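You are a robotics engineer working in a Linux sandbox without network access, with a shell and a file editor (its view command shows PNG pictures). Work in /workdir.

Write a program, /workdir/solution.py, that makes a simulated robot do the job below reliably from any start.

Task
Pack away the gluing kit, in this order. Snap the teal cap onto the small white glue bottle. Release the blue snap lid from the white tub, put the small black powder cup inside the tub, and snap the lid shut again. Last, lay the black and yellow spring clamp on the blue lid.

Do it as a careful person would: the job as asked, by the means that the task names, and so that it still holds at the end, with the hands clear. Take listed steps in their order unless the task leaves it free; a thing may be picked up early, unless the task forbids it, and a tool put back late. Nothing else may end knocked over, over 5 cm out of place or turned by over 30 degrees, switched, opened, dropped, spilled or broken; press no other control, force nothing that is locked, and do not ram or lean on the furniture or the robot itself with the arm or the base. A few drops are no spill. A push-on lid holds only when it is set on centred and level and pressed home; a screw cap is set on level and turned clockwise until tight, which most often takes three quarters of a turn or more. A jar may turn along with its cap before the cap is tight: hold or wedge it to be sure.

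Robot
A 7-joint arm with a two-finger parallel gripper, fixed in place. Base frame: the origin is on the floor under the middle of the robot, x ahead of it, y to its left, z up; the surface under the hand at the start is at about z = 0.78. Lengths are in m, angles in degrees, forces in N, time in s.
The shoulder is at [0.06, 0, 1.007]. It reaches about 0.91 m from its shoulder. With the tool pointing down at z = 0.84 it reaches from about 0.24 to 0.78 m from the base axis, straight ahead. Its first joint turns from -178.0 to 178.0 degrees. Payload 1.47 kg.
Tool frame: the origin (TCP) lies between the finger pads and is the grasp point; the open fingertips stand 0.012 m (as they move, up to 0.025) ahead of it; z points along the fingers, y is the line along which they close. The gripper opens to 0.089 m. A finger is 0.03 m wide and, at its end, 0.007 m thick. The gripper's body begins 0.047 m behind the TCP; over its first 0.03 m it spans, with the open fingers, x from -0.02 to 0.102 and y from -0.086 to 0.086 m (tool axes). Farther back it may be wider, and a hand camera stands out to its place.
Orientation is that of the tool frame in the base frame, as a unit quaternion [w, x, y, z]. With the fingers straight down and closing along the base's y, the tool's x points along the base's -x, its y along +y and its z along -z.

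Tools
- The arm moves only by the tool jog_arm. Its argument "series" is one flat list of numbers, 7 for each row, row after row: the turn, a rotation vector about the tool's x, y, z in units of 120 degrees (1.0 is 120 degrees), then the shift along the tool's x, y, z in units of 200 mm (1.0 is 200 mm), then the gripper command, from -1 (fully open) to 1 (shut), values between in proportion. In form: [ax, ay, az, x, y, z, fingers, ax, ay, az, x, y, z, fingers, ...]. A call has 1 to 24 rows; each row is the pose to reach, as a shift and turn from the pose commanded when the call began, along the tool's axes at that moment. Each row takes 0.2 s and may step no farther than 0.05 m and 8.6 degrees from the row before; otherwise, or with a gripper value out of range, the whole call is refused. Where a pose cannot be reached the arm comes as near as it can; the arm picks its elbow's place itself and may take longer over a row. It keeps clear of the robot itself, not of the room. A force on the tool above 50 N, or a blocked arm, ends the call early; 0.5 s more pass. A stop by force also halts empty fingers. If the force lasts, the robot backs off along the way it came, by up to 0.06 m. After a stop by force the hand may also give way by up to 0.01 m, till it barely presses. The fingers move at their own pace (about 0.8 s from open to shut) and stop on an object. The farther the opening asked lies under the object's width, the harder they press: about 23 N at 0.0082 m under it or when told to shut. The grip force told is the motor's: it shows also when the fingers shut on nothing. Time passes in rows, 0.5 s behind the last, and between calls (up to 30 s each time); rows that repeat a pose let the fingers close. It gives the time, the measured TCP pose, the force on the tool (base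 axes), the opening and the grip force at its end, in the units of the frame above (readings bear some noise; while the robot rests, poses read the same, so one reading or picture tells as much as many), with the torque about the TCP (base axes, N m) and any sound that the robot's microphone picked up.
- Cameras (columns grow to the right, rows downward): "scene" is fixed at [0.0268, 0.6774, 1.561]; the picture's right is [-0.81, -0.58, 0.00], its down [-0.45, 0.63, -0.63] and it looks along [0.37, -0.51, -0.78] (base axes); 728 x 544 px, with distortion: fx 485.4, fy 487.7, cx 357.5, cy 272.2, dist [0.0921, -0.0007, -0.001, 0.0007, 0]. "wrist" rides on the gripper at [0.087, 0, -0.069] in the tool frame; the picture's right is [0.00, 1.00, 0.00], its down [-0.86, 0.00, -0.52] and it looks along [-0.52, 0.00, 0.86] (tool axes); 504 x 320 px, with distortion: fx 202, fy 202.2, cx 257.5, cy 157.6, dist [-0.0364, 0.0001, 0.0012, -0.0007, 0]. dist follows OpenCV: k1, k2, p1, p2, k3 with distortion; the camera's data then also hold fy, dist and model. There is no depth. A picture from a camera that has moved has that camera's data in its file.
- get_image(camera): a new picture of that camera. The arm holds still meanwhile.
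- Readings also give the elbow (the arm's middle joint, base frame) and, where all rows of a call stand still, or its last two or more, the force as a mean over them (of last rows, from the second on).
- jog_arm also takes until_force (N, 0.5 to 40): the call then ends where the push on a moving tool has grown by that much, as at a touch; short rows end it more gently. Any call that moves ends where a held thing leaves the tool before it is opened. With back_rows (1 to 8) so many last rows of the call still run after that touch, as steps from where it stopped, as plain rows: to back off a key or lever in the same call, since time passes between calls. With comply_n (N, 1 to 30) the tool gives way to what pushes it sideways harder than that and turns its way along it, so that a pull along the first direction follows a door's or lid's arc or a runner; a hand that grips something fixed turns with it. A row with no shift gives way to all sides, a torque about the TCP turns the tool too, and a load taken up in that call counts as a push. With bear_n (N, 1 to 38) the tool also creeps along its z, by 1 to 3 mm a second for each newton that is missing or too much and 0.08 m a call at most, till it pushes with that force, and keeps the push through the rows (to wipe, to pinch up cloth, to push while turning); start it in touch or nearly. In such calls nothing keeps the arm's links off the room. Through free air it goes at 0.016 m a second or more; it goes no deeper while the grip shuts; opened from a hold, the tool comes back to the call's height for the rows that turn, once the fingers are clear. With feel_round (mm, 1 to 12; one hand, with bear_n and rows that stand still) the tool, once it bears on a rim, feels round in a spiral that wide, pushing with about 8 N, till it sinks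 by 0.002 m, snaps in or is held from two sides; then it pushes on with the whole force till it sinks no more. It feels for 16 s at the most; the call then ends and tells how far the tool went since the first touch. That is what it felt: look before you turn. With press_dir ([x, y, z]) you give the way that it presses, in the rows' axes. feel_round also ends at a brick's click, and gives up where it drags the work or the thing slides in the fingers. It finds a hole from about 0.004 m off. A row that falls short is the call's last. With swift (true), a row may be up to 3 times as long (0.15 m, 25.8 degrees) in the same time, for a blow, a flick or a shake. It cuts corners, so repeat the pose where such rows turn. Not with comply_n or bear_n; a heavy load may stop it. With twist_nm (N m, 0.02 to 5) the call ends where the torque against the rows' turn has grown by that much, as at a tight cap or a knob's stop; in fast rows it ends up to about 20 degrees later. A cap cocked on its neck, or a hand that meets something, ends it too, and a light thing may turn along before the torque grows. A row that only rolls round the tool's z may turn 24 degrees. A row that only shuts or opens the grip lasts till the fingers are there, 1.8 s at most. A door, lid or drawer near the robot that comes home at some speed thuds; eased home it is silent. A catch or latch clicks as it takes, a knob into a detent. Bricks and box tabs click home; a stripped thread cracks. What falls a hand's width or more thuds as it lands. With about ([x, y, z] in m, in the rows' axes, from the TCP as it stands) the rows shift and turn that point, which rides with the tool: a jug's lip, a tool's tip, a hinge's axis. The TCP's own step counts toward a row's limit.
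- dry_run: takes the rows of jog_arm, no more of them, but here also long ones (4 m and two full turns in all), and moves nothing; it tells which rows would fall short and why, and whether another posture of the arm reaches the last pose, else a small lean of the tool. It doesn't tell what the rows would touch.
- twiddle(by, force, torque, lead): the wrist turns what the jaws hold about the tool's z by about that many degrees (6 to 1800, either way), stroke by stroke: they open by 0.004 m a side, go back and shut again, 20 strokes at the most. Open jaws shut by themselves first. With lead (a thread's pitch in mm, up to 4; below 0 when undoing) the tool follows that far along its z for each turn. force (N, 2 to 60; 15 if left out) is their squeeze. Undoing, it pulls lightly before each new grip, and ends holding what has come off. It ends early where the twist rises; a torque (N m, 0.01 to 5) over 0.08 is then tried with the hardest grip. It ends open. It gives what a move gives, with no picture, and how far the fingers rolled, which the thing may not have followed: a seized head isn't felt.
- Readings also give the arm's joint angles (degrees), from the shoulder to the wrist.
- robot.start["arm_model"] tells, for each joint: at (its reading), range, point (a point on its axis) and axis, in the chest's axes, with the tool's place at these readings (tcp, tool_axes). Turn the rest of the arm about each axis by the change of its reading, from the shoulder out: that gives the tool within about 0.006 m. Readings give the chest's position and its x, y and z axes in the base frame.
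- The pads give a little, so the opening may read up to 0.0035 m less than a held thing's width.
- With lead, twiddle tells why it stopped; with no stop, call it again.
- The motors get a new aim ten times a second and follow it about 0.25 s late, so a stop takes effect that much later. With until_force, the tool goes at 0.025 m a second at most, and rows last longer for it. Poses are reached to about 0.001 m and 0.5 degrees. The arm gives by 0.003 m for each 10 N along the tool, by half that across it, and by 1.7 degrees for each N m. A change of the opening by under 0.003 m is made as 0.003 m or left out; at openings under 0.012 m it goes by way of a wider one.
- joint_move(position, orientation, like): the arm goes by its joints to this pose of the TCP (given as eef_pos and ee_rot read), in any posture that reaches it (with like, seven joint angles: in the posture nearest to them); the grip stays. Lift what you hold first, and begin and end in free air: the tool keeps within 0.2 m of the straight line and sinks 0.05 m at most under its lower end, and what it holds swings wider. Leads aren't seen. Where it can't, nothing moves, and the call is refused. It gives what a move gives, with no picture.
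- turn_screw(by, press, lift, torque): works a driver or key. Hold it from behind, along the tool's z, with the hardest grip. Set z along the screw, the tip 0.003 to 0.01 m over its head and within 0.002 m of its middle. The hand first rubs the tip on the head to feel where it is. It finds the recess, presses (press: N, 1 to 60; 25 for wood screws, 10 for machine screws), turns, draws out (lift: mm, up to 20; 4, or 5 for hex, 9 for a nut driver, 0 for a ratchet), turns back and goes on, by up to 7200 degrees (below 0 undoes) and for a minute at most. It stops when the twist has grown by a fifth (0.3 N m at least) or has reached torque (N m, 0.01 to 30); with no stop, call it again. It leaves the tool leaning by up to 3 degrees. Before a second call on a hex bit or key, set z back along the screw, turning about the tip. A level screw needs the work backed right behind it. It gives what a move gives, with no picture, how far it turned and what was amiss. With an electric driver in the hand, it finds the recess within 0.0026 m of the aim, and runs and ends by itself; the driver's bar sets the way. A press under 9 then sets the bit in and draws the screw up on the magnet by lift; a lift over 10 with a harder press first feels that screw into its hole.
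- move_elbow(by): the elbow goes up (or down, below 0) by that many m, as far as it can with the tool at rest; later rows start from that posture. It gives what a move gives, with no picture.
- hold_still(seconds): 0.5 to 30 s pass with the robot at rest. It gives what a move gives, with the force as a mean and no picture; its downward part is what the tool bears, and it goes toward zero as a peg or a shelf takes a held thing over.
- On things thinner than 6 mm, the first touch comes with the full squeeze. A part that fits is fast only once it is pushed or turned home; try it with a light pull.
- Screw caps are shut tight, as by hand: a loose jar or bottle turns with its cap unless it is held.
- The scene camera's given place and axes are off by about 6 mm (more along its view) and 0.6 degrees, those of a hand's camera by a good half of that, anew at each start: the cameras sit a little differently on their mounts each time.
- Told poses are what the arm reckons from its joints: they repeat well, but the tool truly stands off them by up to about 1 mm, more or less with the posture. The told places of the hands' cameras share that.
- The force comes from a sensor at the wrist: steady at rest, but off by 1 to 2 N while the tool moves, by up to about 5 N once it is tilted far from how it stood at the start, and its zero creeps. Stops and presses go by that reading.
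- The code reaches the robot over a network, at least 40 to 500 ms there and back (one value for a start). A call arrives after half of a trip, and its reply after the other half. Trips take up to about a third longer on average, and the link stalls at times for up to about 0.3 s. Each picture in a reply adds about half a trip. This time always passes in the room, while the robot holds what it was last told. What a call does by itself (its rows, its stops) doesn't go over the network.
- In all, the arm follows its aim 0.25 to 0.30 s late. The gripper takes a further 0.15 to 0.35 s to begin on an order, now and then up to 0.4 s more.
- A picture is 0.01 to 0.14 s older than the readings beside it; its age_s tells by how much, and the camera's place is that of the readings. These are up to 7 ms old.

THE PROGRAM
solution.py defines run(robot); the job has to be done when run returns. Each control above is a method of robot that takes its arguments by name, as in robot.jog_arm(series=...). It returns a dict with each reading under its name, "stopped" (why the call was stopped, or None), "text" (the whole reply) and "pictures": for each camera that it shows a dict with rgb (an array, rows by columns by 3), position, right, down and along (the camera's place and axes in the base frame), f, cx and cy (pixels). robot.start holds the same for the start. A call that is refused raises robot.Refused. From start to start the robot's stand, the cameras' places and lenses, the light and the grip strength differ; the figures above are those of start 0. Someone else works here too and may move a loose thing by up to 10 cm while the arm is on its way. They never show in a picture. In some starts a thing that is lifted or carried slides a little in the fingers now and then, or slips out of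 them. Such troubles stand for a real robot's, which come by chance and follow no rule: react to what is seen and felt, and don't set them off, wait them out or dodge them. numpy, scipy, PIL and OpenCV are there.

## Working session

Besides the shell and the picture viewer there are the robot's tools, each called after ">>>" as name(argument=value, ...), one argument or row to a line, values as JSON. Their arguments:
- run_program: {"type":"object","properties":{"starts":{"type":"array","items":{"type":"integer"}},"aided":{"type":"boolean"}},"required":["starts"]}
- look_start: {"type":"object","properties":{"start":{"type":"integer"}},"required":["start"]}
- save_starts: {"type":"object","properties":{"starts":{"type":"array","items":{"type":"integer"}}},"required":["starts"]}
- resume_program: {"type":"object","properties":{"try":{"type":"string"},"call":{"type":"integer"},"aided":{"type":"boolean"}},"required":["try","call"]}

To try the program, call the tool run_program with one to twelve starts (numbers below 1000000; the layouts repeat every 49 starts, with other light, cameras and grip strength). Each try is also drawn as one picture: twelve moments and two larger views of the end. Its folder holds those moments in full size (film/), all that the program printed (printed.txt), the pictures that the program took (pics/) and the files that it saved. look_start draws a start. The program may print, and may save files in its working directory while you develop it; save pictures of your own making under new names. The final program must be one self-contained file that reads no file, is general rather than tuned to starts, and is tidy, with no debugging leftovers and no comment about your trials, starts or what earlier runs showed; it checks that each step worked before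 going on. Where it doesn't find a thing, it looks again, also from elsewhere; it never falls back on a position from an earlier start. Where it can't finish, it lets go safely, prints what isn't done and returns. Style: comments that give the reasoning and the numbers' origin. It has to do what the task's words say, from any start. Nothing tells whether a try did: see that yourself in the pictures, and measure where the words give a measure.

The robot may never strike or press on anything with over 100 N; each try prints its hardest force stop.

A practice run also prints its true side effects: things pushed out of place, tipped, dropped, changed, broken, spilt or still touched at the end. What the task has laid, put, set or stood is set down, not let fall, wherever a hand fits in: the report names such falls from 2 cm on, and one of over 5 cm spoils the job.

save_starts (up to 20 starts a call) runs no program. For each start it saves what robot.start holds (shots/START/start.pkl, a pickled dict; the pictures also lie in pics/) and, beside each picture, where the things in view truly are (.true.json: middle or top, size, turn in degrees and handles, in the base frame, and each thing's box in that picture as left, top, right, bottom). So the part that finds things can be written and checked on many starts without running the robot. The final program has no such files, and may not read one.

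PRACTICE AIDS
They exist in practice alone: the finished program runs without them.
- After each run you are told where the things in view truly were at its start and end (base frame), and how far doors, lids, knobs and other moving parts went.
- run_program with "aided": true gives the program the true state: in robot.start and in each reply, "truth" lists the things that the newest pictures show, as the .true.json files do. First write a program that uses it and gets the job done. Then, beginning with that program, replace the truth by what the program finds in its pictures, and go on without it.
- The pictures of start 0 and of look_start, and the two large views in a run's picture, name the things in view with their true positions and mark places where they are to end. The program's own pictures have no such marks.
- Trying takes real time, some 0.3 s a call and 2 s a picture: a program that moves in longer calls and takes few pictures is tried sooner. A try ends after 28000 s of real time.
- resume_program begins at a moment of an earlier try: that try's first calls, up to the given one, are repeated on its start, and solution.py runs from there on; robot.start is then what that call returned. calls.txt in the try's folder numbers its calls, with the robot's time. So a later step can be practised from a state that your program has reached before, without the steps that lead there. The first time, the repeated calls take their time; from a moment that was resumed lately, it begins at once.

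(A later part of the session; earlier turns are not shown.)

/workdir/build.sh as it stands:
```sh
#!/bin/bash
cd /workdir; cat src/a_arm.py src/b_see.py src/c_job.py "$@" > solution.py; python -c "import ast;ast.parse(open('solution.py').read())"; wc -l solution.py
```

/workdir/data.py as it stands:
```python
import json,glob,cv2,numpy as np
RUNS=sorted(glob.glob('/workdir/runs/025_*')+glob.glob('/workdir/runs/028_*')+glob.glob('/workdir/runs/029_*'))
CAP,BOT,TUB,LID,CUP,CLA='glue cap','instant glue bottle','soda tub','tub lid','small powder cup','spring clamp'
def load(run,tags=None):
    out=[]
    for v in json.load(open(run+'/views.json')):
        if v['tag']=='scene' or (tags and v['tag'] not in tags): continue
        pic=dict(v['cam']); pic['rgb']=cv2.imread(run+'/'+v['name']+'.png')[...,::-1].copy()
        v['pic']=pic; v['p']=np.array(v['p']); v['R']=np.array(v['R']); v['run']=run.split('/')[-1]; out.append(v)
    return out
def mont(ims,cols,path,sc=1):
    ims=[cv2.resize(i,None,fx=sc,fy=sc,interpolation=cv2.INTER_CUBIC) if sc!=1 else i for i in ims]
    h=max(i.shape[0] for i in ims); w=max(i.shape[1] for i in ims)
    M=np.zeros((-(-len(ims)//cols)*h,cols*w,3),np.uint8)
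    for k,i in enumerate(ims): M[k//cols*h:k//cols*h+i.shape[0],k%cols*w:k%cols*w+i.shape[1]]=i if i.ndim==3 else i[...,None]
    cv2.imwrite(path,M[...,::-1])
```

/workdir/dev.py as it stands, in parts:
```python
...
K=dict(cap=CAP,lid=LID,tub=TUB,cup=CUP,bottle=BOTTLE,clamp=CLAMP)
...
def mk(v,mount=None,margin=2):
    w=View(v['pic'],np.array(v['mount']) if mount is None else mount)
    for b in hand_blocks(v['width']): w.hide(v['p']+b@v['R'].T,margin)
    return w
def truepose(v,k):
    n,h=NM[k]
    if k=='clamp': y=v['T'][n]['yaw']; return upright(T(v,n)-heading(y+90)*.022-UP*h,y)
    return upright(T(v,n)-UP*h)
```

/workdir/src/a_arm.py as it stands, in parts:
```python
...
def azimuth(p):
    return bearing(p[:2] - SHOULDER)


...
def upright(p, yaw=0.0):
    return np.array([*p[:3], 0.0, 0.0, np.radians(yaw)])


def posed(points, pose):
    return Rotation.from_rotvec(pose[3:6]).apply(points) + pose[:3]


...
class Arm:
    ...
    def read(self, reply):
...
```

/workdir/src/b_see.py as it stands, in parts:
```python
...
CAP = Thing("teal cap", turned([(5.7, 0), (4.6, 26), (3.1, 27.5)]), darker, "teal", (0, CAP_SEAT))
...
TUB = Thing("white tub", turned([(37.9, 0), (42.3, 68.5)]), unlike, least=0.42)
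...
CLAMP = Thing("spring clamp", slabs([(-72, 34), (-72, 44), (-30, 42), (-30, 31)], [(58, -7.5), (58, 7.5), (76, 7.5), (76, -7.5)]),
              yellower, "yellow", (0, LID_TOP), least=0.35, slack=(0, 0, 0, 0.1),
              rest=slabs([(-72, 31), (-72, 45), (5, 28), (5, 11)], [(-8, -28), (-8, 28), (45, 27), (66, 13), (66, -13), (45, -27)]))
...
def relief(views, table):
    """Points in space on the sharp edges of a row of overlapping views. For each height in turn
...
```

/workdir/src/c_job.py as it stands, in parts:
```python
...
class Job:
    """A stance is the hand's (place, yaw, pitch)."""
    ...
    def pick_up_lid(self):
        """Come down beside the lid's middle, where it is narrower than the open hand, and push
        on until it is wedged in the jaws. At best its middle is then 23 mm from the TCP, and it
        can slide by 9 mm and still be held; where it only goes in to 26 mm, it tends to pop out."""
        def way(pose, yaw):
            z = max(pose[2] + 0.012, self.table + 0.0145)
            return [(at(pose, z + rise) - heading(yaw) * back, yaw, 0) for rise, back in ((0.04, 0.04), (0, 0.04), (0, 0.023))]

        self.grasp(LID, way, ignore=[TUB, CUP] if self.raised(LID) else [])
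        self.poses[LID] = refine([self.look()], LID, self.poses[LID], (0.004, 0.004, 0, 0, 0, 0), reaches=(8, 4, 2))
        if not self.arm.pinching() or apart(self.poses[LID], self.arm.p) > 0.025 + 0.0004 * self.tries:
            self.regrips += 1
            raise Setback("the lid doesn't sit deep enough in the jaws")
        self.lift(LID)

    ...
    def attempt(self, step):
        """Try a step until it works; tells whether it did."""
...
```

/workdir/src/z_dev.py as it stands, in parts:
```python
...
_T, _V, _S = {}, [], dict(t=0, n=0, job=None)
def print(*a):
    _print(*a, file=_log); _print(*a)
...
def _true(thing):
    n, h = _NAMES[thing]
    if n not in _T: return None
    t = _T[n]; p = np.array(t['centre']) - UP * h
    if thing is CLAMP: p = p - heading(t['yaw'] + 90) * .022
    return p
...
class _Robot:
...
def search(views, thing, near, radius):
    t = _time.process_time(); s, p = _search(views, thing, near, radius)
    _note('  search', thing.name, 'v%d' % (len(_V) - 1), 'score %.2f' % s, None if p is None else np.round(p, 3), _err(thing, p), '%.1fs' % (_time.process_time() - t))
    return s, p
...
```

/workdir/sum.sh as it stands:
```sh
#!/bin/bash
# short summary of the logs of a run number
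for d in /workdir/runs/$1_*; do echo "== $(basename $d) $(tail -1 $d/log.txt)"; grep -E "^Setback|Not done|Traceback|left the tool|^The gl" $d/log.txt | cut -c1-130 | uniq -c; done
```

>>> run_program(
  starts=[28,29,30,31,32,33,34,35,36,37,38,39],
  aided=true,
)

```text
start 28: the program ran to its end; ended at 409 s after 291 calls; force stops 0; side effects: none; picture: runs/043_start28/film.png
truly, at the start (base frame, m): instant glue bottle middle [0.679, 0.099, 0.823], turned -45.0 degrees; soda tub middle [0.438, 0.226, 0.815], turned -45.0 degrees; small powder cup middle [0.544, 0.333, 0.796], turned -45.0 degrees; spring clamp middle [0.285, 0.495, 0.792], turned -45.0 degrees; tub lid middle [0.438, 0.226, 0.848], turned -45.0 degrees
truly, at the end (base frame, m): instant glue bottle middle [0.679, 0.099, 0.823], turned -45.0 degrees; soda tub middle [0.423, 0.222, 0.815], turned -46.0 degrees; spring clamp middle [0.433, 0.202, 0.865], turned -152.0 degrees; tub lid middle [0.423, 0.222, 0.848], turned -89.0 degrees; glue cap middle [0.679, 0.099, 0.86], turned -44.0 degrees; pipe lamp body middle [0.494, 0.508, 0.836], turned -69.0 degrees
truly, parts that move: test lamp switch turns from -12 (shut) to 12 (open) degrees: -12 at the start, -12 to -12 on the way, -12 at the end
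Setback: the lid doesn't sit deep enough in the jaws
Setback: the lid doesn't sit deep enough in the jaws
The gluing kit is packed away.

start 29: the program ran to its end; ended at 409 s after 249 calls; force stops 0; side effects: none; picture: runs/043_start29/film.png
truly, at the start (base frame, m): instant glue bottle middle [0.643, 0.064, 0.823], turned -45.0 degrees; soda tub middle [0.403, 0.191, 0.815], turned -45.0 degrees; small powder cup middle [0.509, 0.297, 0.796], turned -45.0 degrees; spring clamp middle [0.25, 0.46, 0.792], turned -45.0 degrees; tub lid middle [0.403, 0.191, 0.848], turned -45.0 degrees; glue cap middle [0.573, -0.007, 0.794], turned -45.0 degrees
truly, at the end (base frame, m): instant glue bottle middle [0.643, 0.063, 0.823], turned -44.0 degrees; soda tub middle [0.395, 0.19, 0.815], turned -43.0 degrees; spring clamp middle [0.404, 0.171, 0.865], turned -157.0 degrees; tub lid middle [0.395, 0.19, 0.848], turned -64.0 degrees; glue cap middle [0.643, 0.063, 0.86], turned -44.0 degrees; pipe lamp body middle [0.458, 0.473, 0.836], turned -69.0 degrees; teaspoon middle [0.739, 0.152, 0.787], turned 37.0 degrees
The gluing kit is packed away.

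start 30: the program ran to its end; ended at 455 s after 249 calls; force stops 0; side effects: none; picture: runs/043_start30/film.png
truly, at the start (base frame, m): instant glue bottle middle [0.643, 0.135, 0.823], turned -45.0 degrees; soda tub middle [0.403, 0.262, 0.815], turned -45.0 degrees; small powder cup middle [0.509, 0.368, 0.796], turned -45.0 degrees; spring clamp middle [0.25, 0.531, 0.792], turned -45.0 degrees; tub lid middle [0.403, 0.262, 0.848], turned -45.0 degrees; glue cap middle [0.573, 0.064, 0.794], turned -45.0 degrees
truly, at the end (base frame, m): instant glue bottle middle [0.644, 0.134, 0.823], turned -44.0 degrees; soda tub middle [0.402, 0.261, 0.815], turned -45.0 degrees; spring clamp middle [0.419, 0.246, 0.865], turned -135.0 degrees; tub lid middle [0.402, 0.261, 0.848], turned -91.0 degrees; pipe lamp body middle [0.458, 0.543, 0.836], turned -69.0 degrees; glue cap middle [0.644, 0.134, 0.86], turned -23.0 degrees
The gluing kit is packed away.

start 31: the program ran to its end; ended at 380 s after 253 calls; force stops 0; side effects: none; picture: runs/043_start31/film.png
truly, at the start (base frame, m): instant glue bottle middle [0.679, 0.099, 0.823], turned -45.0 degrees; soda tub middle [0.438, 0.226, 0.815], turned -45.0 degrees; small powder cup middle [0.544, 0.333, 0.796], turned -45.0 degrees; spring clamp middle [0.285, 0.495, 0.792], turned -45.0 degrees; tub lid middle [0.438, 0.226, 0.848], turned -45.0 degrees; pipe lamp body middle [0.494, 0.508, 0.836], turned -69.0 degrees
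truly, at the end (base frame, m): instant glue bottle middle [0.679, 0.1, 0.823], turned -45.0 degrees; soda tub middle [0.436, 0.225, 0.815], turned -44.0 degrees; spring clamp middle [0.445, 0.205, 0.865], turned -157.0 degrees; tub lid middle [0.436, 0.225, 0.848], turned -66.0 degrees; glue cap middle [0.679, 0.1, 0.86], turned -44.0 degrees; pipe lamp body middle [0.494, 0.508, 0.836], turned -69.0 degrees; teaspoon middle [0.774, 0.188, 0.787], turned 37.0 degrees
The gluing kit is packed away.

start 32: the program ran to its end; ended at 414 s after 250 calls; force stops 0; side effects: none; picture: runs/043_start32/film.png
truly, at the start (base frame, m): instant glue bottle middle [0.643, 0.064, 0.823], turned -45.0 degrees; soda tub middle [0.403, 0.191, 0.815], turned -45.0 degrees; small powder cup middle [0.509, 0.297, 0.796], turned -45.0 degrees; spring clamp middle [0.25, 0.46, 0.792], turned -45.0 degrees; tub lid middle [0.403, 0.191, 0.848], turned -45.0 degrees; glue cap middle [0.573, -0.007, 0.794], turned -45.0 degrees
truly, at the end (base frame, m): instant glue bottle middle [0.644, 0.065, 0.823], turned -45.0 degrees; soda tub middle [0.398, 0.19, 0.815], turned -43.0 degrees; spring clamp middle [0.407, 0.17, 0.865], turned -158.0 degrees; tub lid middle [0.398, 0.19, 0.848], turned -65.0 degrees; glue cap middle [0.644, 0.065, 0.86], turned -46.0 degrees; pipe lamp body middle [0.458, 0.473, 0.836], turned -69.0 degrees; teaspoon middle [0.739, 0.152, 0.787], turned 37.0 degrees
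The gluing kit is packed away.

start 33: the program ran to its end; ended at 362 s after 252 calls; force stops 0; side effects: none; picture: runs/043_start33/film.png
truly, at the start (base frame, m): instant glue bottle middle [0.643, 0.135, 0.823], turned -45.0 degrees; soda tub middle [0.403, 0.262, 0.815], turned -45.0 degrees; small powder cup middle [0.509, 0.368, 0.796], turned -45.0 degrees; spring clamp middle [0.25, 0.531, 0.792], turned -45.0 degrees; tub lid middle [0.403, 0.262, 0.848], turned -45.0 degrees; pipe lamp body middle [0.458, 0.543, 0.836], turned -69.0 degrees; marked pipe middle [0.24, 0.707, 0.848], turned -45.0 degrees
truly, at the end (base frame, m): instant glue bottle middle [0.643, 0.135, 0.823], turned -45.0 degrees; soda tub middle [0.406, 0.258, 0.815], turned -46.0 degrees; spring clamp middle [0.427, 0.249, 0.865], turned -135.0 degrees; tub lid middle [0.406, 0.258, 0.848], turned 67.0 degrees; pipe lamp body middle [0.458, 0.543, 0.836], turned -69.0 degrees; glue cap middle [0.643, 0.135, 0.86], turned -22.0 degrees
truly, parts that move: test lamp switch turns from -12 (shut) to 12 (open) degrees: -12 at the start, -12 to -12 on the way, -12 at the end
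The gluing kit is packed away.

start 34: the program ran to its end; ended at 439 s after 256 calls; force stops 0; side effects: none; picture: runs/043_start34/film.png
truly, at the start (base frame, m): instant glue bottle middle [0.679, 0.099, 0.823], turned -45.0 degrees; soda tub middle [0.438, 0.226, 0.815], turned -45.0 degrees; small powder cup middle [0.544, 0.333, 0.796], turned -45.0 degrees; spring clamp middle [0.285, 0.495, 0.792], turned -45.0 degrees; tub lid middle [0.438, 0.226, 0.848], turned -45.0 degrees; pipe lamp body middle [0.494, 0.508, 0.836], turned -69.0 degrees
truly, at the end (base frame, m): instant glue bottle middle [0.681, 0.099, 0.823], turned -45.0 degrees; soda tub middle [0.435, 0.227, 0.815], turned -46.0 degrees; spring clamp middle [0.444, 0.206, 0.865], turned -157.0 degrees; tub lid middle [0.435, 0.227, 0.848], turned -46.0 degrees; glue cap middle [0.681, 0.099, 0.86], turned -46.0 degrees; pipe lamp body middle [0.494, 0.508, 0.836], turned -69.0 degrees; teaspoon middle [0.774, 0.188, 0.787], turned 37.0 degrees
truly, parts that move: test lamp switch turns from -12 (shut) to 12 (open) degrees: -12 at the start, -12 to -12 on the way, -12 at the end
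The gluing kit is packed away.

start 35: the program ran to its end; ended at 507 s after 313 calls; force stops 0; side effects: none; picture: runs/043_start35/film.png
truly, at the start (base frame, m): instant glue bottle middle [0.643, 0.135, 0.823], turned -45.0 degrees; soda tub middle [0.403, 0.262, 0.815], turned -45.0 degrees; small powder cup middle [0.509, 0.368, 0.796], turned -45.0 degrees; spring clamp middle [0.25, 0.531, 0.792], turned -45.0 degrees; tub lid middle [0.403, 0.262, 0.848], turned -45.0 degrees; pipe lamp body middle [0.458, 0.543, 0.836], turned -69.0 degrees
truly, at the end (base frame, m): instant glue bottle middle [0.644, 0.134, 0.823], turned -45.0 degrees; soda tub middle [0.385, 0.253, 0.815], turned -41.0 degrees; spring clamp middle [0.398, 0.237, 0.865], turned -141.0 degrees; tub lid middle [0.385, 0.253, 0.848], turned -29.0 degrees; glue cap middle [0.644, 0.134, 0.86], turned -22.0 degrees; pipe lamp body middle [0.458, 0.543, 0.836], turned -69.0 degrees
Setback: the lid doesn't sit deep enough in the jaws
Setback: the lid doesn't sit deep enough in the jaws
Setback: the lid doesn't sit deep enough in the jaws
The gluing kit is packed away.

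start 36: the program ran to its end; ended at 514 s after 278 calls; force stops 0; side effects: none; picture: runs/043_start36/film.png
truly, at the start (base frame, m): instant glue bottle middle [0.679, 0.099, 0.823], turned -45.0 degrees; soda tub middle [0.438, 0.226, 0.815], turned -45.0 degrees; small powder cup middle [0.544, 0.333, 0.796], turned -45.0 degrees; spring clamp middle [0.285, 0.495, 0.792], turned -45.0 degrees; tub lid middle [0.438, 0.226, 0.848], turned -45.0 degrees; glue cap middle [0.608, 0.029, 0.794], turned -45.0 degrees; pipe lamp body middle [0.494, 0.508, 0.836], turned -69.0 degrees
truly, at the end (base frame, m): instant glue bottle middle [0.68, 0.098, 0.823], turned -45.0 degrees; soda tub middle [0.432, 0.225, 0.815], turned -44.0 degrees; spring clamp middle [0.441, 0.204, 0.865], turned -158.0 degrees; tub lid middle [0.432, 0.225, 0.848], turned -67.0 degrees; glue cap middle [0.68, 0.098, 0.86], turned -45.0 degrees; pipe lamp body middle [0.494, 0.508, 0.836], turned -69.0 degrees; teaspoon middle [0.774, 0.188, 0.787], turned 37.0 degrees
Setback: the held thing slipped out of the fingers
The gluing kit is packed away.

start 37: the program ran to its end; ended at 438 s after 291 calls; force stops 0; side effects: none; picture: runs/043_start37/film.png
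truly, at the start (base frame, m): instant glue bottle middle [0.643, 0.135, 0.823], turned -45.0 degrees; soda tub middle [0.403, 0.262, 0.815], turned -45.0 degrees; small powder cup middle [0.509, 0.368, 0.796], turned -45.0 degrees; spring clamp middle [0.25, 0.531, 0.792], turned -45.0 degrees; tub lid middle [0.403, 0.262, 0.848], turned -45.0 degrees; glue cap middle [0.573, 0.064, 0.794], turned -45.0 degrees
truly, at the end (base frame, m): instant glue bottle middle [0.645, 0.136, 0.823], turned -45.0 degrees; soda tub middle [0.392, 0.253, 0.815], turned -45.0 degrees; spring clamp middle [0.404, 0.236, 0.865], turned -147.0 degrees; tub lid middle [0.392, 0.253, 0.848], turned -35.0 degrees; glue cap middle [0.645, 0.136, 0.86], turned -17.0 degrees; pipe lamp body middle [0.458, 0.543, 0.836], turned -69.0 degrees; teaspoon middle [0.739, 0.223, 0.787], turned 37.0 degrees
truly, parts that move: kitchen scale tare button slides from 0 (shut) to 2 (open) mm: -0 at the start, -0 to -0 on the way, -0 at the end
Setback: the lid doesn't sit deep enough in the jaws
The gluing kit is packed away.

start 38: the program ran to its end; ended at 416 s after 251 calls; force stops 0; side effects: none; picture: runs/043_start38/film.png
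truly, at the start (base frame, m): instant glue bottle middle [0.679, 0.099, 0.823], turned -45.0 degrees; soda tub middle [0.438, 0.226, 0.815], turned -45.0 degrees; small powder cup middle [0.544, 0.333, 0.796], turned -45.0 degrees; spring clamp middle [0.285, 0.495, 0.792], turned -45.0 degrees; tub lid middle [0.438, 0.226, 0.848], turned -45.0 degrees; pipe lamp body middle [0.494, 0.508, 0.836], turned -69.0 degrees; glue cap middle [0.608, 0.029, 0.794], turned -45.0 degrees
truly, at the end (base frame, m): instant glue bottle middle [0.679, 0.099, 0.823], turned -45.0 degrees; soda tub middle [0.438, 0.227, 0.815], turned -48.0 degrees; spring clamp middle [0.445, 0.207, 0.865], turned -157.0 degrees; tub lid middle [0.438, 0.227, 0.848], turned 90.0 degrees; glue cap middle [0.679, 0.099, 0.86], turned -44.0 degrees; pipe lamp body middle [0.494, 0.508, 0.836], turned -69.0 degrees; teaspoon middle [0.774, 0.188, 0.787], turned 37.0 degrees
The gluing kit is packed away.

start 39: the program ran to its end; ended at 450 s after 276 calls; force stops 0; side effects: none; picture: runs/043_start39/film.png
truly, at the start (base frame, m): instant glue bottle middle [0.679, 0.099, 0.823], turned -45.0 degrees; soda tub middle [0.438, 0.226, 0.815], turned -45.0 degrees; small powder cup middle [0.544, 0.332, 0.796], turned -45.0 degrees; spring clamp middle [0.285, 0.495, 0.792], turned -45.0 degrees; tub lid middle [0.438, 0.226, 0.848], turned -45.0 degrees; glue cap middle [0.608, 0.028, 0.794], turned -45.0 degrees; pipe lamp body middle [0.494, 0.508, 0.836], turned -69.0 degrees
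truly, at the end (base frame, m): instant glue bottle middle [0.681, 0.099, 0.823], turned -45.0 degrees; soda tub middle [0.432, 0.227, 0.815], turned -46.0 degrees; spring clamp middle [0.44, 0.206, 0.865], turned -158.0 degrees; tub lid middle [0.432, 0.227, 0.848], turned -69.0 degrees; glue cap middle [0.681, 0.099, 0.86], turned -90.0 degrees; pipe lamp body middle [0.494, 0.508, 0.836], turned -69.0 degrees; teaspoon middle [0.774, 0.187, 0.787], turned 37.0 degrees
Setback: the held thing slipped out of the fingers
The gluing kit is packed away.
```

```bash
cd /workdir && ./sum.sh 043
```

```text
== 043_start28  408.6 #291 END cpu 28 pictures 66
      2 Setback: the lid doesn't sit deep enough in the jaws
      1 The gluing kit is packed away.
== 043_start29  408.9 #249 END cpu 26 pictures 58
      1 The gluing kit is packed away.
== 043_start30  454.3 #249 END cpu 26 pictures 58
      1 The gluing kit is packed away.
== 043_start31  380.1 #253 END cpu 26 pictures 58
      1 The gluing kit is packed away.
== 043_start32  414.3 #250 END cpu 26 pictures 58
      1 The gluing kit is packed away.
== 043_start33  361.5 #252 END cpu 26 pictures 58
      1 The gluing kit is packed away.
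== 043_start34  439.0 #256 END cpu 32 pictures 58
      1 The gluing kit is packed away.
== 043_start35  506.4 #313 END cpu 29 pictures 70
      3 Setback: the lid doesn't sit deep enough in the jaws
      1 The gluing kit is packed away.
== 043_start36  513.4 #278 END cpu 28 pictures 65
      1  441.5 #236 SOUND ['stopped in row 8: the held thing left the tool; the commanded pose is now the measured one'] stopped in row 8:
      1 Setback: the held thing slipped out of the fingers
      1 The gluing kit is packed away.
== 043_start37  437.5 #291 END cpu 27 pictures 69
      1 Setback: the lid doesn't sit deep enough in the jaws
      1 The gluing kit is packed away.
== 043_start38  415.7 #251 END cpu 26 pictures 58
      1 The gluing kit is packed away.
== 043_start39  449.9 #276 END cpu 28 pictures 65
      1  113.4 #59 SOUND ['stopped in row 8: the held thing left the tool; the commanded pose is now the measured one'] stopped in row 8: 
      1 Setback: the held thing slipped out of the fingers
      1 The gluing kit is packed away.
```

```bash
cd /workdir && for s in 36 39; do grep -B5 -A22 "left the tool" runs/043_start$s/log.txt | cut -c1-215; echo; done; for s in 28 35 37; do echo == $s; grep -E "depth|grip 0.083|approach blue lid|confirm" runs/043_start$s/log.txt | cut -c1-150; done
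```

```text
 415.2 #223 leave tle [0.68, 0.098, 0.823] t0 tub [0.432, 0.225, 0.815] t0 cup [0.433, 0.224, 0.806] t2 amp [0.285, 0.495, 0.792] t2 lid [0.432, 0.225, 0.848] t0 cap [0.68, 0.098, 0.86] t0
 420.0 #227   search spring clamp v52 score 0.54 [ 0.269  0.48   0.78   0.     0.    -0.788] err [-0.2  0.2  0.4] tilt 2 0.1s
 429.0 #231   confirm spring clamp edged 0.43 seen 1.00 rel 1.00 err [-0.4  0.5  0.4] tilt 2
 434.8 #233 approach spring clamp err [-0.4  0.5  0.4] tilt 2 | p [0.2827 0.4665 0.0258] yaw 315(251) pitch 0.0 w 0.0757 f 0
 438.6 #235 grip 0 -> w 0.0584 f 27.4
 441.5 #236 SOUND ['stopped in row 8: the held thing left the tool; the commanded pose is now the measured one'] stopped in row 8: the held thing left the tool; the commanded pose is now the measured one
Setback: the held thing slipped out of the fingers
 443.1 #237 leave tle [0.68, 0.098, 0.823] t0 tub [0.432, 0.225, 0.815] t0 cup [0.433, 0.224, 0.806] t2 amp [0.292, 0.499, 0.792] t2 lid [0.432, 0.225, 0.848] t0 cap [0.68, 0.098, 0.86] t0
 448.7 #241   search spring clamp v55 score 0.57 [ 0.279  0.48   0.78   0.     0.    -0.602] err [-1.  -0.7  0.4] tilt 2 0.1s
 453.7 #245   search spring clamp v57 score 0.52 [ 0.279  0.48   0.78   0.     0.    -0.603] err [-0.8 -0.8  0.4] tilt 2 0.1s
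 464.1 #250   confirm spring clamp edged 0.47 seen 1.00 rel 1.00 err [-1.2 -0.5  0.4] tilt 2
 471.4 #253 approach spring clamp err [-1.2 -0.5  0.4] tilt 2 | p [0.2952 0.4689 0.0254] yaw 325(262) pitch -0.1 w 0.0751 f 0
 475.2 #255 grip 0 -> w 0.0584 f 28.2
 477.9 #257 check_grip spring clamp seat [20.  -0.1 26. ] pitch -0.1 err [-0.1  0.3  0.2] tilt 1
 484.3 #260 check_grip spring clamp seat [20.  -0.1 26. ] pitch -0.1 err [ 0.1 -0.4 -0. ] tilt 1
 487.6 #262 check_grip spring clamp seat [20.  -0.1 26. ] pitch -0.1 err [0.3 0.6 0.6] tilt 1
 487.6 #262   search blue lid v61 score 0.79 [ 0.433  0.225  0.844  0.009 -0.002  0.   ] err [ 0.6 -0.4  0.6] tilt 0 0.8s
 493.4 #266 check_grip spring clamp seat [20.  -0.1 26. ] pitch -0.1 err [ 1.   0.3 -0.3] tilt 1
 493.4 #266   confirm blue lid edged 0.88 seen 0.25 rel 0.96 err [ 0.7 -0.4  0.6] tilt 0
 497.1 #268 approach blue lid err [ 0.7 -0.4  0.6] tilt 0 | p [0.4137 0.2165 0.113 ] yaw 203(171) pitch -0.2 w 0.0584 f 27
 501.5 #270 touch the spring clamp off -0.1 mm
 504.8 #272 grip 0.075 -> w 0.0747 f 0.1
 506.8 #273 leave tle [0.68, 0.098, 0.823] t0 tub [0.432, 0.225, 0.815] t0 cup [0.433, 0.224, 0.805] t2 amp [0.441, 0.204, 0.865] t3 lid [0.432, 0.225, 0.848] t0 cap [0.68, 0.098, 0.86] t0
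 510.8 #277   search spring clamp v64 score 0.45 [ 0.433  0.224  0.853  0.     0.    -2.752] err [ 0.5 -0.3  0.4] tilt 3 0.1s
The gluing kit is packed away.
 513.4 #278 END cpu 28 pictures 65

  92.5 #46   search glue bottle v16 score 0.78 [0.679 0.1   0.78  0.    0.    0.   ] err [-0.5  0.6  0.2] tilt 0 0.3s
  96.7 #50   search teal cap v18 score 0.65 [0.608 0.029 0.78  0.    0.    0.   ] err [-0.4  1.   0.2] tilt 0 0.6s
 103.7 #54   confirm teal cap edged 0.85 seen 1.00 rel 1.00 err [-0.2  0.8  0.2] tilt 0
 108.2 #56 approach teal cap err [-0.2  0.8  0.2] tilt 0 | p [0.6075 0.0285 0.0378] yaw 180(177) pitch 0.5 w 0.0400 f 0
 111.2 #58 grip 0 -> w 0.0136 f 27.7
 113.4 #59 SOUND ['stopped in row 8: the held thing left the tool; the commanded pose is now the measured one'] stopped in row 8: the held thing left the tool; the commanded pose is now the measured one
Setback: the held thing slipped out of the fingers
 114.7 #60 leave tle [0.679, 0.099, 0.823] t0 tub [0.439, 0.226, 0.815] t0 cup [0.544, 0.332, 0.796] t0 amp [0.285, 0.495, 0.792] t2 lid [0.439, 0.226, 0.848] t0 cap [0.609, 0.028, 0.794] t0
 118.2 #64   search glue bottle v21 score 0.79 [0.678 0.1   0.78  0.    0.    0.   ] err [-0.6  0.5  0.2] tilt 0 0.2s
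 122.3 #68   search teal cap v23 score 0.65 [0.608 0.029 0.78  0.    0.    0.   ] err [-0.8  1.2  0.2] tilt 0 0.6s
 129.3 #72   confirm teal cap edged 0.86 seen 1.00 rel 1.00 err [-0.7  1.1  0.2] tilt 0
 133.8 #74 approach teal cap err [-0.7  1.1  0.2] tilt 0 | p [0.6086 0.0288 0.0382] yaw 180(177) pitch -0.3 w 0.0400 f 0
 137.0 #76 grip 0 -> w 0.0136 f 28.1
 139.4 #78 check_grip teal cap seat [-0.6 -0.4 38.4] pitch -0.3 err [-0.5  0.9  0.6] tilt 1
 141.6 #80 check_grip teal cap seat [-0.6 -0.4 38.4] pitch -0.3 err [-0.6  0.7  0.2] tilt 0
 144.4 #82 check_grip teal cap seat [-0.6 -0.4 38.4] pitch -0.3 err [-0.7  1.1  0.1] tilt 0
 144.4 #82   search glue bottle v27 score 0.79 [0.679 0.099 0.78  0.    0.    0.   ] err [-0.3  0.3  0.2] tilt 0 0.3s
 148.2 #86 check_grip teal cap seat [-0.6 -0.4 38.4] pitch -0.3 err [-0.6  1.2  0.5] tilt 0
 148.2 #86   confirm glue bottle edged 0.81 seen 0.94 rel 1.00 err [-0.4  0.4  0.2] tilt 0
 152.9 #89 approach glue bottle err [-0.4  0.4  0.2] tilt 0 | p [0.6787 0.0996 0.1136] yaw 180(171) pitch -0.6 w 0.0136 f 28
 156.6 #91 touch the teal cap off 0.2 mm
 159.4 #93 grip 0.04 -> w 0.0396 f 0.0
 161.0 #94 leave tle [0.68, 0.099, 0.823] t0 tub [0.439, 0.226, 0.815] t0 cup [0.544, 0.332, 0.796] t0 amp [0.285, 0.495, 0.792] t2 lid [0.439, 0.226, 0.848] t0 cap [0.68, 0.099, 0.861] t0
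 164.1 #98   search teal cap v30 score 0.74 [0.679 0.1   0.847 0.    0.    0.   ] err [-0.7  0.9  0.2] tilt 0 0.7s
 168.8 #102   confirm teal cap edged 0.92 seen 0.67 rel 1.00 err [-0.7  0.9  0.2] tilt 0
 170.4 #103 approach teal cap err [-0.7  0.9  0.2] tilt 0 | p [0.6797 0.0994 0.1344] yaw 180(171) pitch 0.1 w 0.0000 f 23
 174.6 #105 touch the top of the teal cap off -0.3 mm
 183.4 #110 SOUND ['heard: snap'] None

== 28
  39.9 #26   confirm blue lid edged 0.87 seen 0.77 rel 0.98 err [ 6.2 -0.9  5. ] tilt 0
  41.0 #27 approach blue lid err [ 6.2 -0.9  5. ] tilt 0 | p [0.444  0.2253 0.1291] yaw 203(172) pitch 0.1 w 0.0000 f 22
  93.6 #55   confirm teal cap edged 0.85 seen 1.00 rel 1.00 err [-0.2 -1.9  0.1] tilt 0
 107.6 #67   confirm glue bottle edged 0.86 seen 0.93 rel 1.00 err [-0.4 -1.8  0.1] tilt 0
 124.7 #83   confirm teal cap edged 0.93 seen 0.62 rel 1.00 err [ 0.1 -1.6  0.1] tilt 0
 154.8 #101   confirm blue lid edged 0.90 seen 1.00 rel 1.00 err [ 0.  -1.   0.1] tilt 0
 160.5 #103 approach blue lid err [ 0.  -1.   0.1] tilt 0 | p [0.4413 0.2133 0.0434] yaw 280(251) pitch -77.9 w 0.0888 f 0
 193.4 #124   confirm blue lid edged 0.89 seen 1.00 rel 1.00 err [ 0.3 -1.6 -0.4] tilt 0
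 201.1 #129 approach blue lid err [ 1.3 -0.6 -0.4] tilt 0 | p [0.4619 0.2375 0.076 ] yaw 203(172) pitch 0.2 w 0.0888 f 0
 203.4 #131 grip 0.083 -> w 0.0883 f 15.9
 203.4 #132   depth 25.1 true 24.3 rel -0.9
 216.7 #144   confirm blue lid edged 0.86 seen 1.00 rel 1.00 err [ 0.2 -0.8  0.2] tilt 0
 222.6 #147 approach blue lid err [ 3.2  0.2 -0.8] tilt 0 | p [0.458  0.2412 0.0768] yaw 214(182) pitch 0.1 w 0.0888 f 0
 224.8 #149 grip 0.083 -> w 0.0823 f 1.0
 224.8 #150   depth 33.3 true 32.9 rel 10.1
 239.3 #163   confirm blue lid edged 0.86 seen 1.00 rel 1.00 err [-0.3 -1.3 -0. ] tilt 0
 245.2 #166 approach blue lid err [ 1.7 -1.3 -0. ] tilt 0 | p [0.4502 0.2335 0.0756] yaw 207(177) pitch -0.1 w 0.0888 f 0
 248.0 #168 grip 0.083 -> w 0.0888 f 14.7
 248.0 #169   depth 24.5 true 24.3 rel 4.9
 278.4 #192   confirm powder cup edged 0.75 seen 0.79 rel 1.00 err [ 0.6 -1.5  0.1] tilt 0
 290.7 #202   confirm white tub edged 0.79 seen 0.63 rel 0.98 err [-0.2 -0.8  0.1] tilt 0
 317.9 #222   confirm blue lid edged 0.88 seen 1.00 rel 1.00 err [-0.1 -1.6 -0.2] tilt 0
 323.8 #225 approach blue lid err [ 1.9 -0.6 -0.2] tilt 0 | p [0.5744 0.2338 0.0144] yaw 207(183) pitch -0.1 w 0.0888 f 0
 326.7 #227 grip 0.083 -> w 0.0888 f 15.1
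 326.7 #228   depth 24.0 true 23.9 rel 3.9
 332.3 #234   confirm white tub edged 0.87 seen 0.51 rel 1.00 err [-0.3 -0.8  0.1] tilt 0
 353.1 #252   confirm blue lid edged 0.92 seen 0.80 rel 1.00 err [-0.2 -0.5  0.1] tilt 0
 354.2 #253 approach blue lid err [-0.2 -0.5  0.1] tilt 0 | p [0.4226 0.2209 0.1128] yaw 207(176) pitch -0.2 w 0.0000 f 23
 379.1 #269   confirm spring clamp edged 0.46 seen 1.00 rel 1.00 err [0.9 0.  0.1] tilt 2
 393.9 #279   confirm blue lid edged 0.91 seen 0.25 rel 0.99 err [-0.2 -1.5  1. ] tilt 0
 396.3 #281 approach blue lid err [-0.2 -1.5  1. ] tilt 0 | p [0.4054 0.2106 0.1129] yaw 207(176) pitch 0.3 w 0.0584 f 28
== 35
  43.5 #25   confirm blue lid edged 0.92 seen 0.77 rel 1.00 err [ 4.1 -2.4 -0.8] tilt 0
  45.2 #26 approach blue lid err [ 4.1 -2.4 -0.8] tilt 0 | p [0.4077 0.2597 0.1294] yaw 225(188) pitch 0.4 w 0.0000 f 20
 107.0 #55   confirm teal cap edged 0.84 seen 1.00 rel 1.00 err [-0.9 -0.5  0.1] tilt 0
 120.8 #65   confirm glue bottle edged 0.85 seen 0.92 rel 1.00 err [-0.2 -1.2  0.1] tilt 0
 140.9 #80   confirm teal cap edged 0.91 seen 0.61 rel 1.00 err [-0.6 -0.   0.1] tilt 0
 177.6 #100   confirm blue lid edged 0.91 seen 1.00 rel 1.00 err [-0.4 -0.9  0.1] tilt 0
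 184.1 #102 approach blue lid err [-0.4 -0.9  0.1] tilt 0 | p [0.4078 0.249  0.0436] yaw 288(252) pitch -78.1 w 0.0888 f 0
 222.6 #124   confirm blue lid edged 0.90 seen 1.00 rel 1.00 err [ 0.1 -0.5 -0. ] tilt 0
 233.0 #130 approach blue lid err [ 1.1  0.5 -1. ] tilt 0 | p [0.4191 0.2816 0.076 ] yaw 225(187) pitch 0.1 w 0.0884 f 1
 236.4 #132 grip 0.083 -> w 0.0884 f 14.4
 236.4 #133   depth 25.4 true 24.0 rel 3.1
 252.6 #145   confirm blue lid edged 0.89 seen 1.00 rel 1.00 err [-0.4 -0.1  0.2] tilt 0
 259.3 #148 approach blue lid err [1.6 0.9 0.2] tilt 0 | p [0.4209 0.2767 0.0758] yaw 214(176) pitch 0.1 w 0.0888 f 0
 262.1 #150 grip 0.083 -> w 0.0888 f 15.0
 262.1 #151   depth 25.5 true 25.1 rel -7.2
 279.6 #164   confirm blue lid edged 0.89 seen 1.00 rel 1.00 err [-0.2 -0.5 -0. ] tilt 0
 286.4 #167 approach blue lid err [ 2.8  1.5 -1. ] tilt 1 | p [0.4201 0.2727 0.0758] yaw 207(170) pitch 0.5 w 0.0888 f 0
 289.8 #169 grip 0.083 -> w 0.0828 f 0.2
 289.8 #170   depth 34.4 true 33.9 rel 10.7
 305.8 #182   confirm blue lid edged 0.89 seen 1.00 rel 1.00 err [-0.4  0.1 -0.1] tilt 0
 313.9 #186 approach blue lid err [ 0.6  0.1 -0.1] tilt 0 | p [0.4072 0.2712 0.076 ] yaw 220(182) pitch -0.1 w 0.0888 f 0
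 316.6 #188 grip 0.083 -> w 0.0888 f 14.7
 316.6 #189   depth 23.9 true 23.2 rel 0.7
 351.8 #212   confirm powder cup edged 0.69 seen 0.80 rel 0.93 err [-0.6  0.2  0.1] tilt 0
 366.4 #222   confirm white tub edged 0.78 seen 0.65 rel 0.94 err [-0.3 -1.   0.1] tilt 0
 397.6 #241   confirm blue lid edged 0.88 seen 1.00 rel 1.00 err [ 0.3 -0.  -0.7] tilt 0
 405.6 #245 approach blue lid err [ 0.3 -0.  -0.7] tilt 0 | p [0.5313 0.2702 0.0148] yaw 220(190) pitch -0.3 w 0.0888 f 0
 408.2 #247 grip 0.083 -> w 0.0888 f 16.6
 408.2 #248   depth 24.2 true 23.4 rel 1.1
 415.3 #254   confirm white tub edged 0.81 seen 0.50 rel 0.96 err [-0.4 -1.1  0.1] tilt 0
 441.4 #273   confirm blue lid edged 0.91 seen 0.80 rel 1.00 err [-0.2 -0.2  0.5] tilt 0
 443.0 #274 approach blue lid err [-0.2 -0.2  0.5] tilt 0 | p [0.3851 0.2531 0.1127] yaw 220(182) pitch 0.2 w 0.0000 f 22
 472.8 #291   confirm spring clamp edged 0.37 seen 1.00 rel 0.95 err [-0.5 -0.1  0.1] tilt 2
 489.3 #301   confirm blue lid edged 0.86 seen 0.25 rel 1.00 err [-0.2 -0.1  1.3] tilt 0
 492.4 #303 approach blue lid err [-0.2 -0.1  1.3] tilt 0 | p [0.3692 0.2409 0.1132] yaw 219(181) pitch -0.4 w 0.0584 f 28
== 37
  57.1 #40   confirm blue lid edged 0.94 seen 0.77 rel 1.00 err [-0.6 -0.7 -2. ] tilt 0
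  58.4 #41 approach blue lid err [-0.6 -0.7 -2. ] tilt 0 | p [0.4019 0.2615 0.1293] yaw 225(188) pitch 0.0 w 0.0000 f 15
 115.1 #69   confirm teal cap edged 0.88 seen 1.00 rel 1.00 err [-0.2  0.3  0.4] tilt 0
 129.5 #80   confirm glue bottle edged 0.80 seen 0.92 rel 1.00 err [0.6 0.1 0.4] tilt 0
 147.4 #95   confirm teal cap edged 0.92 seen 0.64 rel 1.00 err [-0.1  0.6  0.4] tilt 0
 180.4 #114   confirm blue lid edged 0.90 seen 1.00 rel 1.00 err [ 0.7  0.5 -0.1] tilt 0
 186.4 #116 approach blue lid err [ 0.7  0.5 -0.1] tilt 0 | p [0.4079 0.25   0.0438] yaw 287(251) pitch -77.9 w 0.0888 f 0
 218.0 #135   confirm blue lid edged 0.91 seen 1.00 rel 1.00 err [0.4 0.3 0.1] tilt 0
 224.3 #138 approach blue lid err [1.4 3.3 0.1] tilt 0 | p [0.421  0.2806 0.0758] yaw 225(187) pitch -0.2 w 0.0888 f 0
 226.8 #140 grip 0.083 -> w 0.0833 f 0.9
 226.8 #141   depth 32.9 true 33.0 rel -10.2
 242.3 #154   confirm blue lid edged 0.91 seen 1.00 rel 1.00 err [-0.4  0.2  0.2] tilt 0
 248.6 #157 approach blue lid err [0.6 0.2 0.2] tilt 0 | p [0.417  0.2703 0.0754] yaw 213(176) pitch -0.3 w 0.0888 f 0
 251.1 #159 grip 0.083 -> w 0.0888 f 25.3
 251.1 #160   depth 23.6 true 24.1 rel 0.9
 286.4 #185   confirm powder cup edged 0.74 seen 0.79 rel 0.94 err [-0.4  0.9  0.4] tilt 0
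 299.4 #195   confirm white tub edged 0.82 seen 0.64 rel 1.00 err [ 0.2 -0.2  0.4] tilt 0
 332.6 #215   confirm blue lid edged 0.90 seen 1.00 rel 1.00 err [ 0.6  0.4 -0.3] tilt 0
 338.9 #218 approach blue lid err [ 0.6  1.4 -0.3] tilt 0 | p [0.5384 0.2368 0.0146] yaw 213(187) pitch -0.1 w 0.0888 f 0
 341.4 #220 grip 0.083 -> w 0.0888 f 25.2
 341.4 #221   depth 23.4 true 24.8 rel 1.0
 349.8 #229   confirm white tub edged 0.87 seen 0.50 rel 1.00 err [ 0.2 -0.1  0.4] tilt 0
 374.5 #249   confirm blue lid edged 0.94 seen 0.80 rel 1.00 err [-0.  -0.2  0.5] tilt 0
 375.8 #250 approach blue lid err [-0.  -0.2  0.5] tilt 0 | p [0.3933 0.2545 0.1135] yaw 214(176) pitch -0.1 w 0.0000 f 21
 405.3 #268   confirm spring clamp edged 0.46 seen 1.00 rel 1.00 err [-0.9  0.6  0.4] tilt 2
 422.0 #279   confirm blue lid edged 0.78 seen 0.25 rel 0.86 err [0.9 0.7 1.7] tilt 0
 424.7 #281 approach blue lid err [0.9 0.7 1.7] tilt 0 | p [0.3756 0.2434 0.1131] yaw 213(175) pitch 0.1 w 0.0584 f 27
```

```bash
cd /workdir && cat > moved.py <<'EOF'
import json,glob,sys,numpy as np
for d in sorted(glob.glob('runs/%s*'%sys.argv[1])):
    try: V=json.load(open(d+'/views.json'))
    except Exception: continue
    for a,b in zip(V,V[1:]):
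        for n,t in a['T'].items():
            m=np.linalg.norm(np.array(t['centre'])-b['T'][n]['centre'])
            if m>.012 and not a['held'] and not b['held']: print(d,a['name'],n,'moved %.0f'%(m*1e3),t,b['T'][n])
EOF
python moved.py 04[23]; python moved.py 03
```

```text
runs/042_start20 v030 soda tub moved 14 {'centre': [0.474, 0.264, 0.815], 'yaw': -44.0, 'tilt': 0} {'centre': [0.462, 0.257, 0.815], 'yaw': -38.0, 'tilt': 0}
runs/042_start20 v030 tub lid moved 14 {'centre': [0.474, 0.264, 0.849], 'yaw': -43.0, 'tilt': 0} {'centre': [0.462, 0.257, 0.849], 'yaw': -44.0, 'tilt': 0}
runs/042_start20 v039 glass jar moved 111 {'centre': [0.93, 0.577, 0.837], 'yaw': -45.0, 'tilt': 0} {'centre': [0.997, 0.488, 0.837], 'yaw': -45.0, 'tilt': 0}
runs/034_start13 v049 tub lid moved 27 {'centre': [0.526, 0.264, 0.785], 'yaw': -52.0, 'tilt': 0} {'centre': [0.504, 0.248, 0.785], 'yaw': -57.0, 'tilt': 0}
runs/036_start6 v001 tub lid moved 250 {'centre': [0.376, 0.263, 0.785], 'yaw': 16.0, 'tilt': 0} {'centre': [0.575, 0.111, 0.785], 'yaw': 16.0, 'tilt': 0}
runs/037_start13 v001 tub lid moved 41 {'centre': [0.527, 0.265, 0.785], 'yaw': -51.0, 'tilt': 0} {'centre': [0.521, 0.224, 0.785], 'yaw': -50.0, 'tilt': 0}
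runs/037_start13 v002 tub lid moved 33 {'centre': [0.521, 0.224, 0.785], 'yaw': -50.0, 'tilt': 0} {'centre': [0.493, 0.241, 0.785], 'yaw': -54.0, 'tilt': 0}
runs/037_start13 v003 tub lid moved 37 {'centre': [0.493, 0.241, 0.785], 'yaw': -54.0, 'tilt': 0} {'centre': [0.526, 0.224, 0.785], 'yaw': -55.0, 'tilt': 0}
runs/037_start13 v006 tub lid moved 39 {'centre': [0.527, 0.223, 0.785], 'yaw': -55.0, 'tilt': 0} {'centre': [0.542, 0.259, 0.785], 'yaw': -87.0, 'tilt': 0}
runs/037_start13 v007 tub lid moved 39 {'centre': [0.542, 0.259, 0.785], 'yaw': -87.0, 'tilt': 0} {'centre': [0.527, 0.223, 0.785], 'yaw': -87.0, 'tilt': 0}
runs/038_start11 v001 tub lid moved 246 {'centre': [0.376, 0.262, 0.785], 'yaw': 14.0, 'tilt': 0} {'centre': [0.572, 0.113, 0.785], 'yaw': 14.0, 'tilt': 0}
runs/039_start11 v019 glue cap moved 30 {'centre': [0.608, -0.042, 0.794], 'yaw': -45.0, 'tilt': 0} {'centre': [0.605, -0.071, 0.786], 'yaw': 1.0, 'tilt': 91}
runs/039_start13 v049 tub lid moved 41 {'centre': [0.545, 0.264, 0.785], 'yaw': -57.0, 'tilt': 0} {'centre': [0.509, 0.244, 0.785], 'yaw': -16.0, 'tilt': 0}
```

```bash
cd /workdir && for f in runs/0*/calls.log; do n=$(grep -n "left the t" $f | cut -d: -f1); for k in $n; do echo "== $f"; sed -n "$((k-2)),$((k))p" $f | cut -c1-150; done; done 2>/dev/null | head -120; grep -l "left the tool" runs/0*/printed.txt runs/0*/log.txt
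```

```text
== runs/034_start13/calls.log
#203 347.5 jog_arm 1 {} [0.5528, 0.2777, 0.7968] F [-0.3, -0.5, -0.1] w 0.086 
#204 348.9 jog_arm 3 {} [0.5528, 0.2777, 0.7968] F [-0.2, -0.4, 0.0] w 0.086 
#205 350.4 jog_arm 8 {} [0.5535, 0.2775, 0.8477] F [-0.6, -0.4, -0.1] w 0.0824 stopped in row 4: the held thing left the tool; the commande
== runs/034_start13/calls.log
#220 374.5 jog_arm 1 {} [0.5488, 0.2824, 0.7967] F [-0.6, -0.1, 0.1] w 0.0868 
#221 375.9 jog_arm 3 {} [0.5488, 0.2824, 0.7967] F [-0.7, 0.0, 0.2] w 0.0868 
#222 377.3 jog_arm 8 {} [0.5486, 0.2829, 0.8401] F [-0.3, -0.2, -0.4] w 0.08 stopped in row 4: the held thing left the tool; the commande
== runs/034_start13/calls.log
#249 415.9 get_image 0 {} None F None w None 
#250 415.9 dry_run 4 {} None F None w None 
#251 419.3 jog_arm 11 {} [0.4142, 0.2521, 0.905] F [-0.3, 0.1, -0.4] w 0.0832 stopped in row 10: the held thing left the tool; the command
== runs/034_start6/calls.log
#193 310.6 get_image 0 {} None F None w None 
#194 312.0 jog_arm 2 {} [0.3699, 0.2903, 0.9053] F [1.2, -0.2, 0.5] w 0.0871 
#195 315.7 jog_arm 12 {} [0.3864, 0.1787, 0.9052] F [0.5, -0.3, 0.2] w 0.0789 stopped in row 12: the held thing left the tool; the command
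== runs/037_start13/calls.log
#32 377.7 jog_arm 1 {} [0.5465, 0.2108, 0.795] F [-0.3, 0.0, 0.0] w 0.0868 
#33 379.1 jog_arm 3 {} [0.5465, 0.2108, 0.795] F [-0.5, -0.1, 0.0] w 0.0868 
#34 380.5 jog_arm 9 {} [0.5464, 0.2104, 0.8364] F [-0.5, -0.2, -0.5] w 0.0816 stopped in row 4: the held thing left the tool; the commande
== runs/037_start13/calls.log
#107 498.2 jog_arm 2 {} [0.5561, 0.2192, 0.9048] F [-0.2, 0.1, 0.0] w 0.0868 
#108 500.0 jog_arm 5 {} [0.5563, 0.1389, 0.905] F [-0.3, 0.0, -0.1] w 0.0868 
#109 502.2 jog_arm 7 {} [0.5972, 0.259, 0.9046] F [-0.3, 0.0, -0.1] w 0.0824 stopped in row 7: the held thing left the tool; the commande
== runs/039_start11/calls.log
#57 113.1 jog_arm 1 {} [0.6075, -0.0427, 0.818] F [0.0, 0.1, 0.0] w 0.0135 
#58 114.5 jog_arm 3 {} [0.6075, -0.0427, 0.818] F [-0.1, 0.1, 0.2] w 0.0135 
#59 116.4 jog_arm 8 {} [0.6079, -0.042, 0.8929] F [0.0, 0.0, -0.1] w 0.0 stopped in row 6: the held thing left the tool; the commande
== runs/039_start11/calls.log
#117 232.4 jog_arm 2 {} [0.6583, 0.0224, 0.9149] F [-1.3, -2.1, 0.1] w 0.0132 
#118 237.1 jog_arm 19 {} [0.6043, -0.0749, 0.9144] F [-0.6, 0.3, 0.1] w 0.0132 
#119 237.8 jog_arm 10 {'until_force': 6} [0.6044, -0.0744, 0.9106] F [-0.4, 0.0, 0.0] w 0.0 stopped in row 1: the held thing left the tool; the comman
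== runs/039_start13/calls.log
#206 358.4 jog_arm 3 {} [0.5671, 0.2761, 0.7953] F [-0.4, -0.3, -0.2] w 0.0888 
#207 358.4 get_image 0 {} None F None w None 
#208 361.5 jog_arm 8 {} [0.5665, 0.2764, 0.8908] F [-0.3, -0.1, -0.2] w 0.0792 stopped in row 8: the held thing left the tool; the commande
== runs/042_start22/calls.log
#125 253.5 jog_arm 6 {'until_force': 2.5} [0.4231, 0.2053, 0.8562] F [-0.4, 0.6, 0.2] w 0.0888 
#126 255.5 jog_arm 1 {} [0.4233, 0.2053, 0.8565] F [-0.7, 0.6, 0.5] w 0.084 
#127 256.4 jog_arm 3 {} [0.4232, 0.2053, 0.8566] F [-0.6, 0.5, 0.2] w 0.084 stopped in row 1: the held thing left the tool; the commande
== runs/043_start36/calls.log
#234 437.1 jog_arm 1 {} [0.2827, 0.4664, 0.8065] F [0.2, 0.1, 0.3] w 0.0584 
#235 438.6 jog_arm 3 {} [0.2827, 0.4664, 0.8065] F [0.1, 0.1, 0.2] w 0.0584 
#236 441.5 jog_arm 8 {} [0.2833, 0.4657, 0.9046] F [0.1, 0.0, -0.4] w 0.0 stopped in row 8: the held thing left the tool; the commande
== runs/043_start39/calls.log
#57 109.8 jog_arm 1 {} [0.6074, 0.0284, 0.8181] F [0.0, -0.1, 0.3] w 0.0136 
#58 111.2 jog_arm 3 {} [0.6074, 0.0284, 0.8181] F [0.3, -0.3, 0.6] w 0.0136 
#59 113.4 jog_arm 8 {} [0.6067, 0.029, 0.915] F [-0.1, -0.1, 0.0] w 0.0 stopped in row 8: the held thing left the tool; the commande
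runs/010_start14/printed.txt
runs/025_start6/printed.txt
runs/028_start7/log.txt
runs/029_start11/log.txt
runs/029_start13/log.txt
runs/029_start15/log.txt
runs/029_start16/log.txt
runs/029_start17/log.txt
runs/030_start16/log.txt
runs/034_start13/log.txt
runs/034_start6/log.txt
runs/037_start13/log.txt
runs/039_start11/log.txt
runs/039_start13/log.txt
runs/042_start22/log.txt
runs/043_start36/log.txt
runs/043_start39/log.txt
```

```bash
cd /workdir && cat > mkexp.py <<'EOF'
"""Writes /tmp/state.py: restores the Job's knowledge for resumed experiments (development only)."""
from dev import *
import sys,re
run='/workdir/runs/'+sys.argv[1]
V=load(run); mount=np.array(V[-1]['mount'])
table=float(re.search(r'find_kit table (\S+)',open(run+'/log.txt').read())[1])
views=[mk(v,mount) for v in V[:7]]
marks=relief(views,table)
kit=cKDTree(np.vstack([posed(K[k].cloud,truepose(V[7],k))[:,:2] for k in K]))
marks=marks[kit.query(marks[:,:2])[0]>.015]
open('/tmp/state.py','w').write('''
_MARKS = np.array(%s)
_T.update(%s)
def restore(robot, sound=None):
    r = _Robot(robot); job = Job(r); job.table = %s; job.mount[:] = %s; job.marks = _MARKS; job.arm.sound = sound
    r.get_image(camera='scene')
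    for t in _NAMES: job.poses[t] = upright(_true(t), _T['spring clamp']['yaw'] if t is CLAMP else 0)
    job.middle = azimuth(job.poses[TUB])
    return r, job, job.arm
'''%(np.round(marks,3).tolist(),V[7]['T'],table,mount.tolist()))
EOF
python mkexp.py 039_start11 && cat > /tmp/exp.py <<'EOF'
def run(robot):
    r, job, a = restore(robot)
    job.poses[CAP] = upright(np.array([.608, -.042, job.table])); a.opening = 0
    print(job.attempt(job.cap_bottle)); job.attempt(job.withdraw)
EOF
sed -i 's/> 0.025 + 0.0004 \* self.tries/> 0.0255 + 0.0004 * self.tries/' src/c_job.py; ./build.sh src/z_dev.py /tmp/state.py /tmp/exp.py
```

```text
1131 solution.py
```

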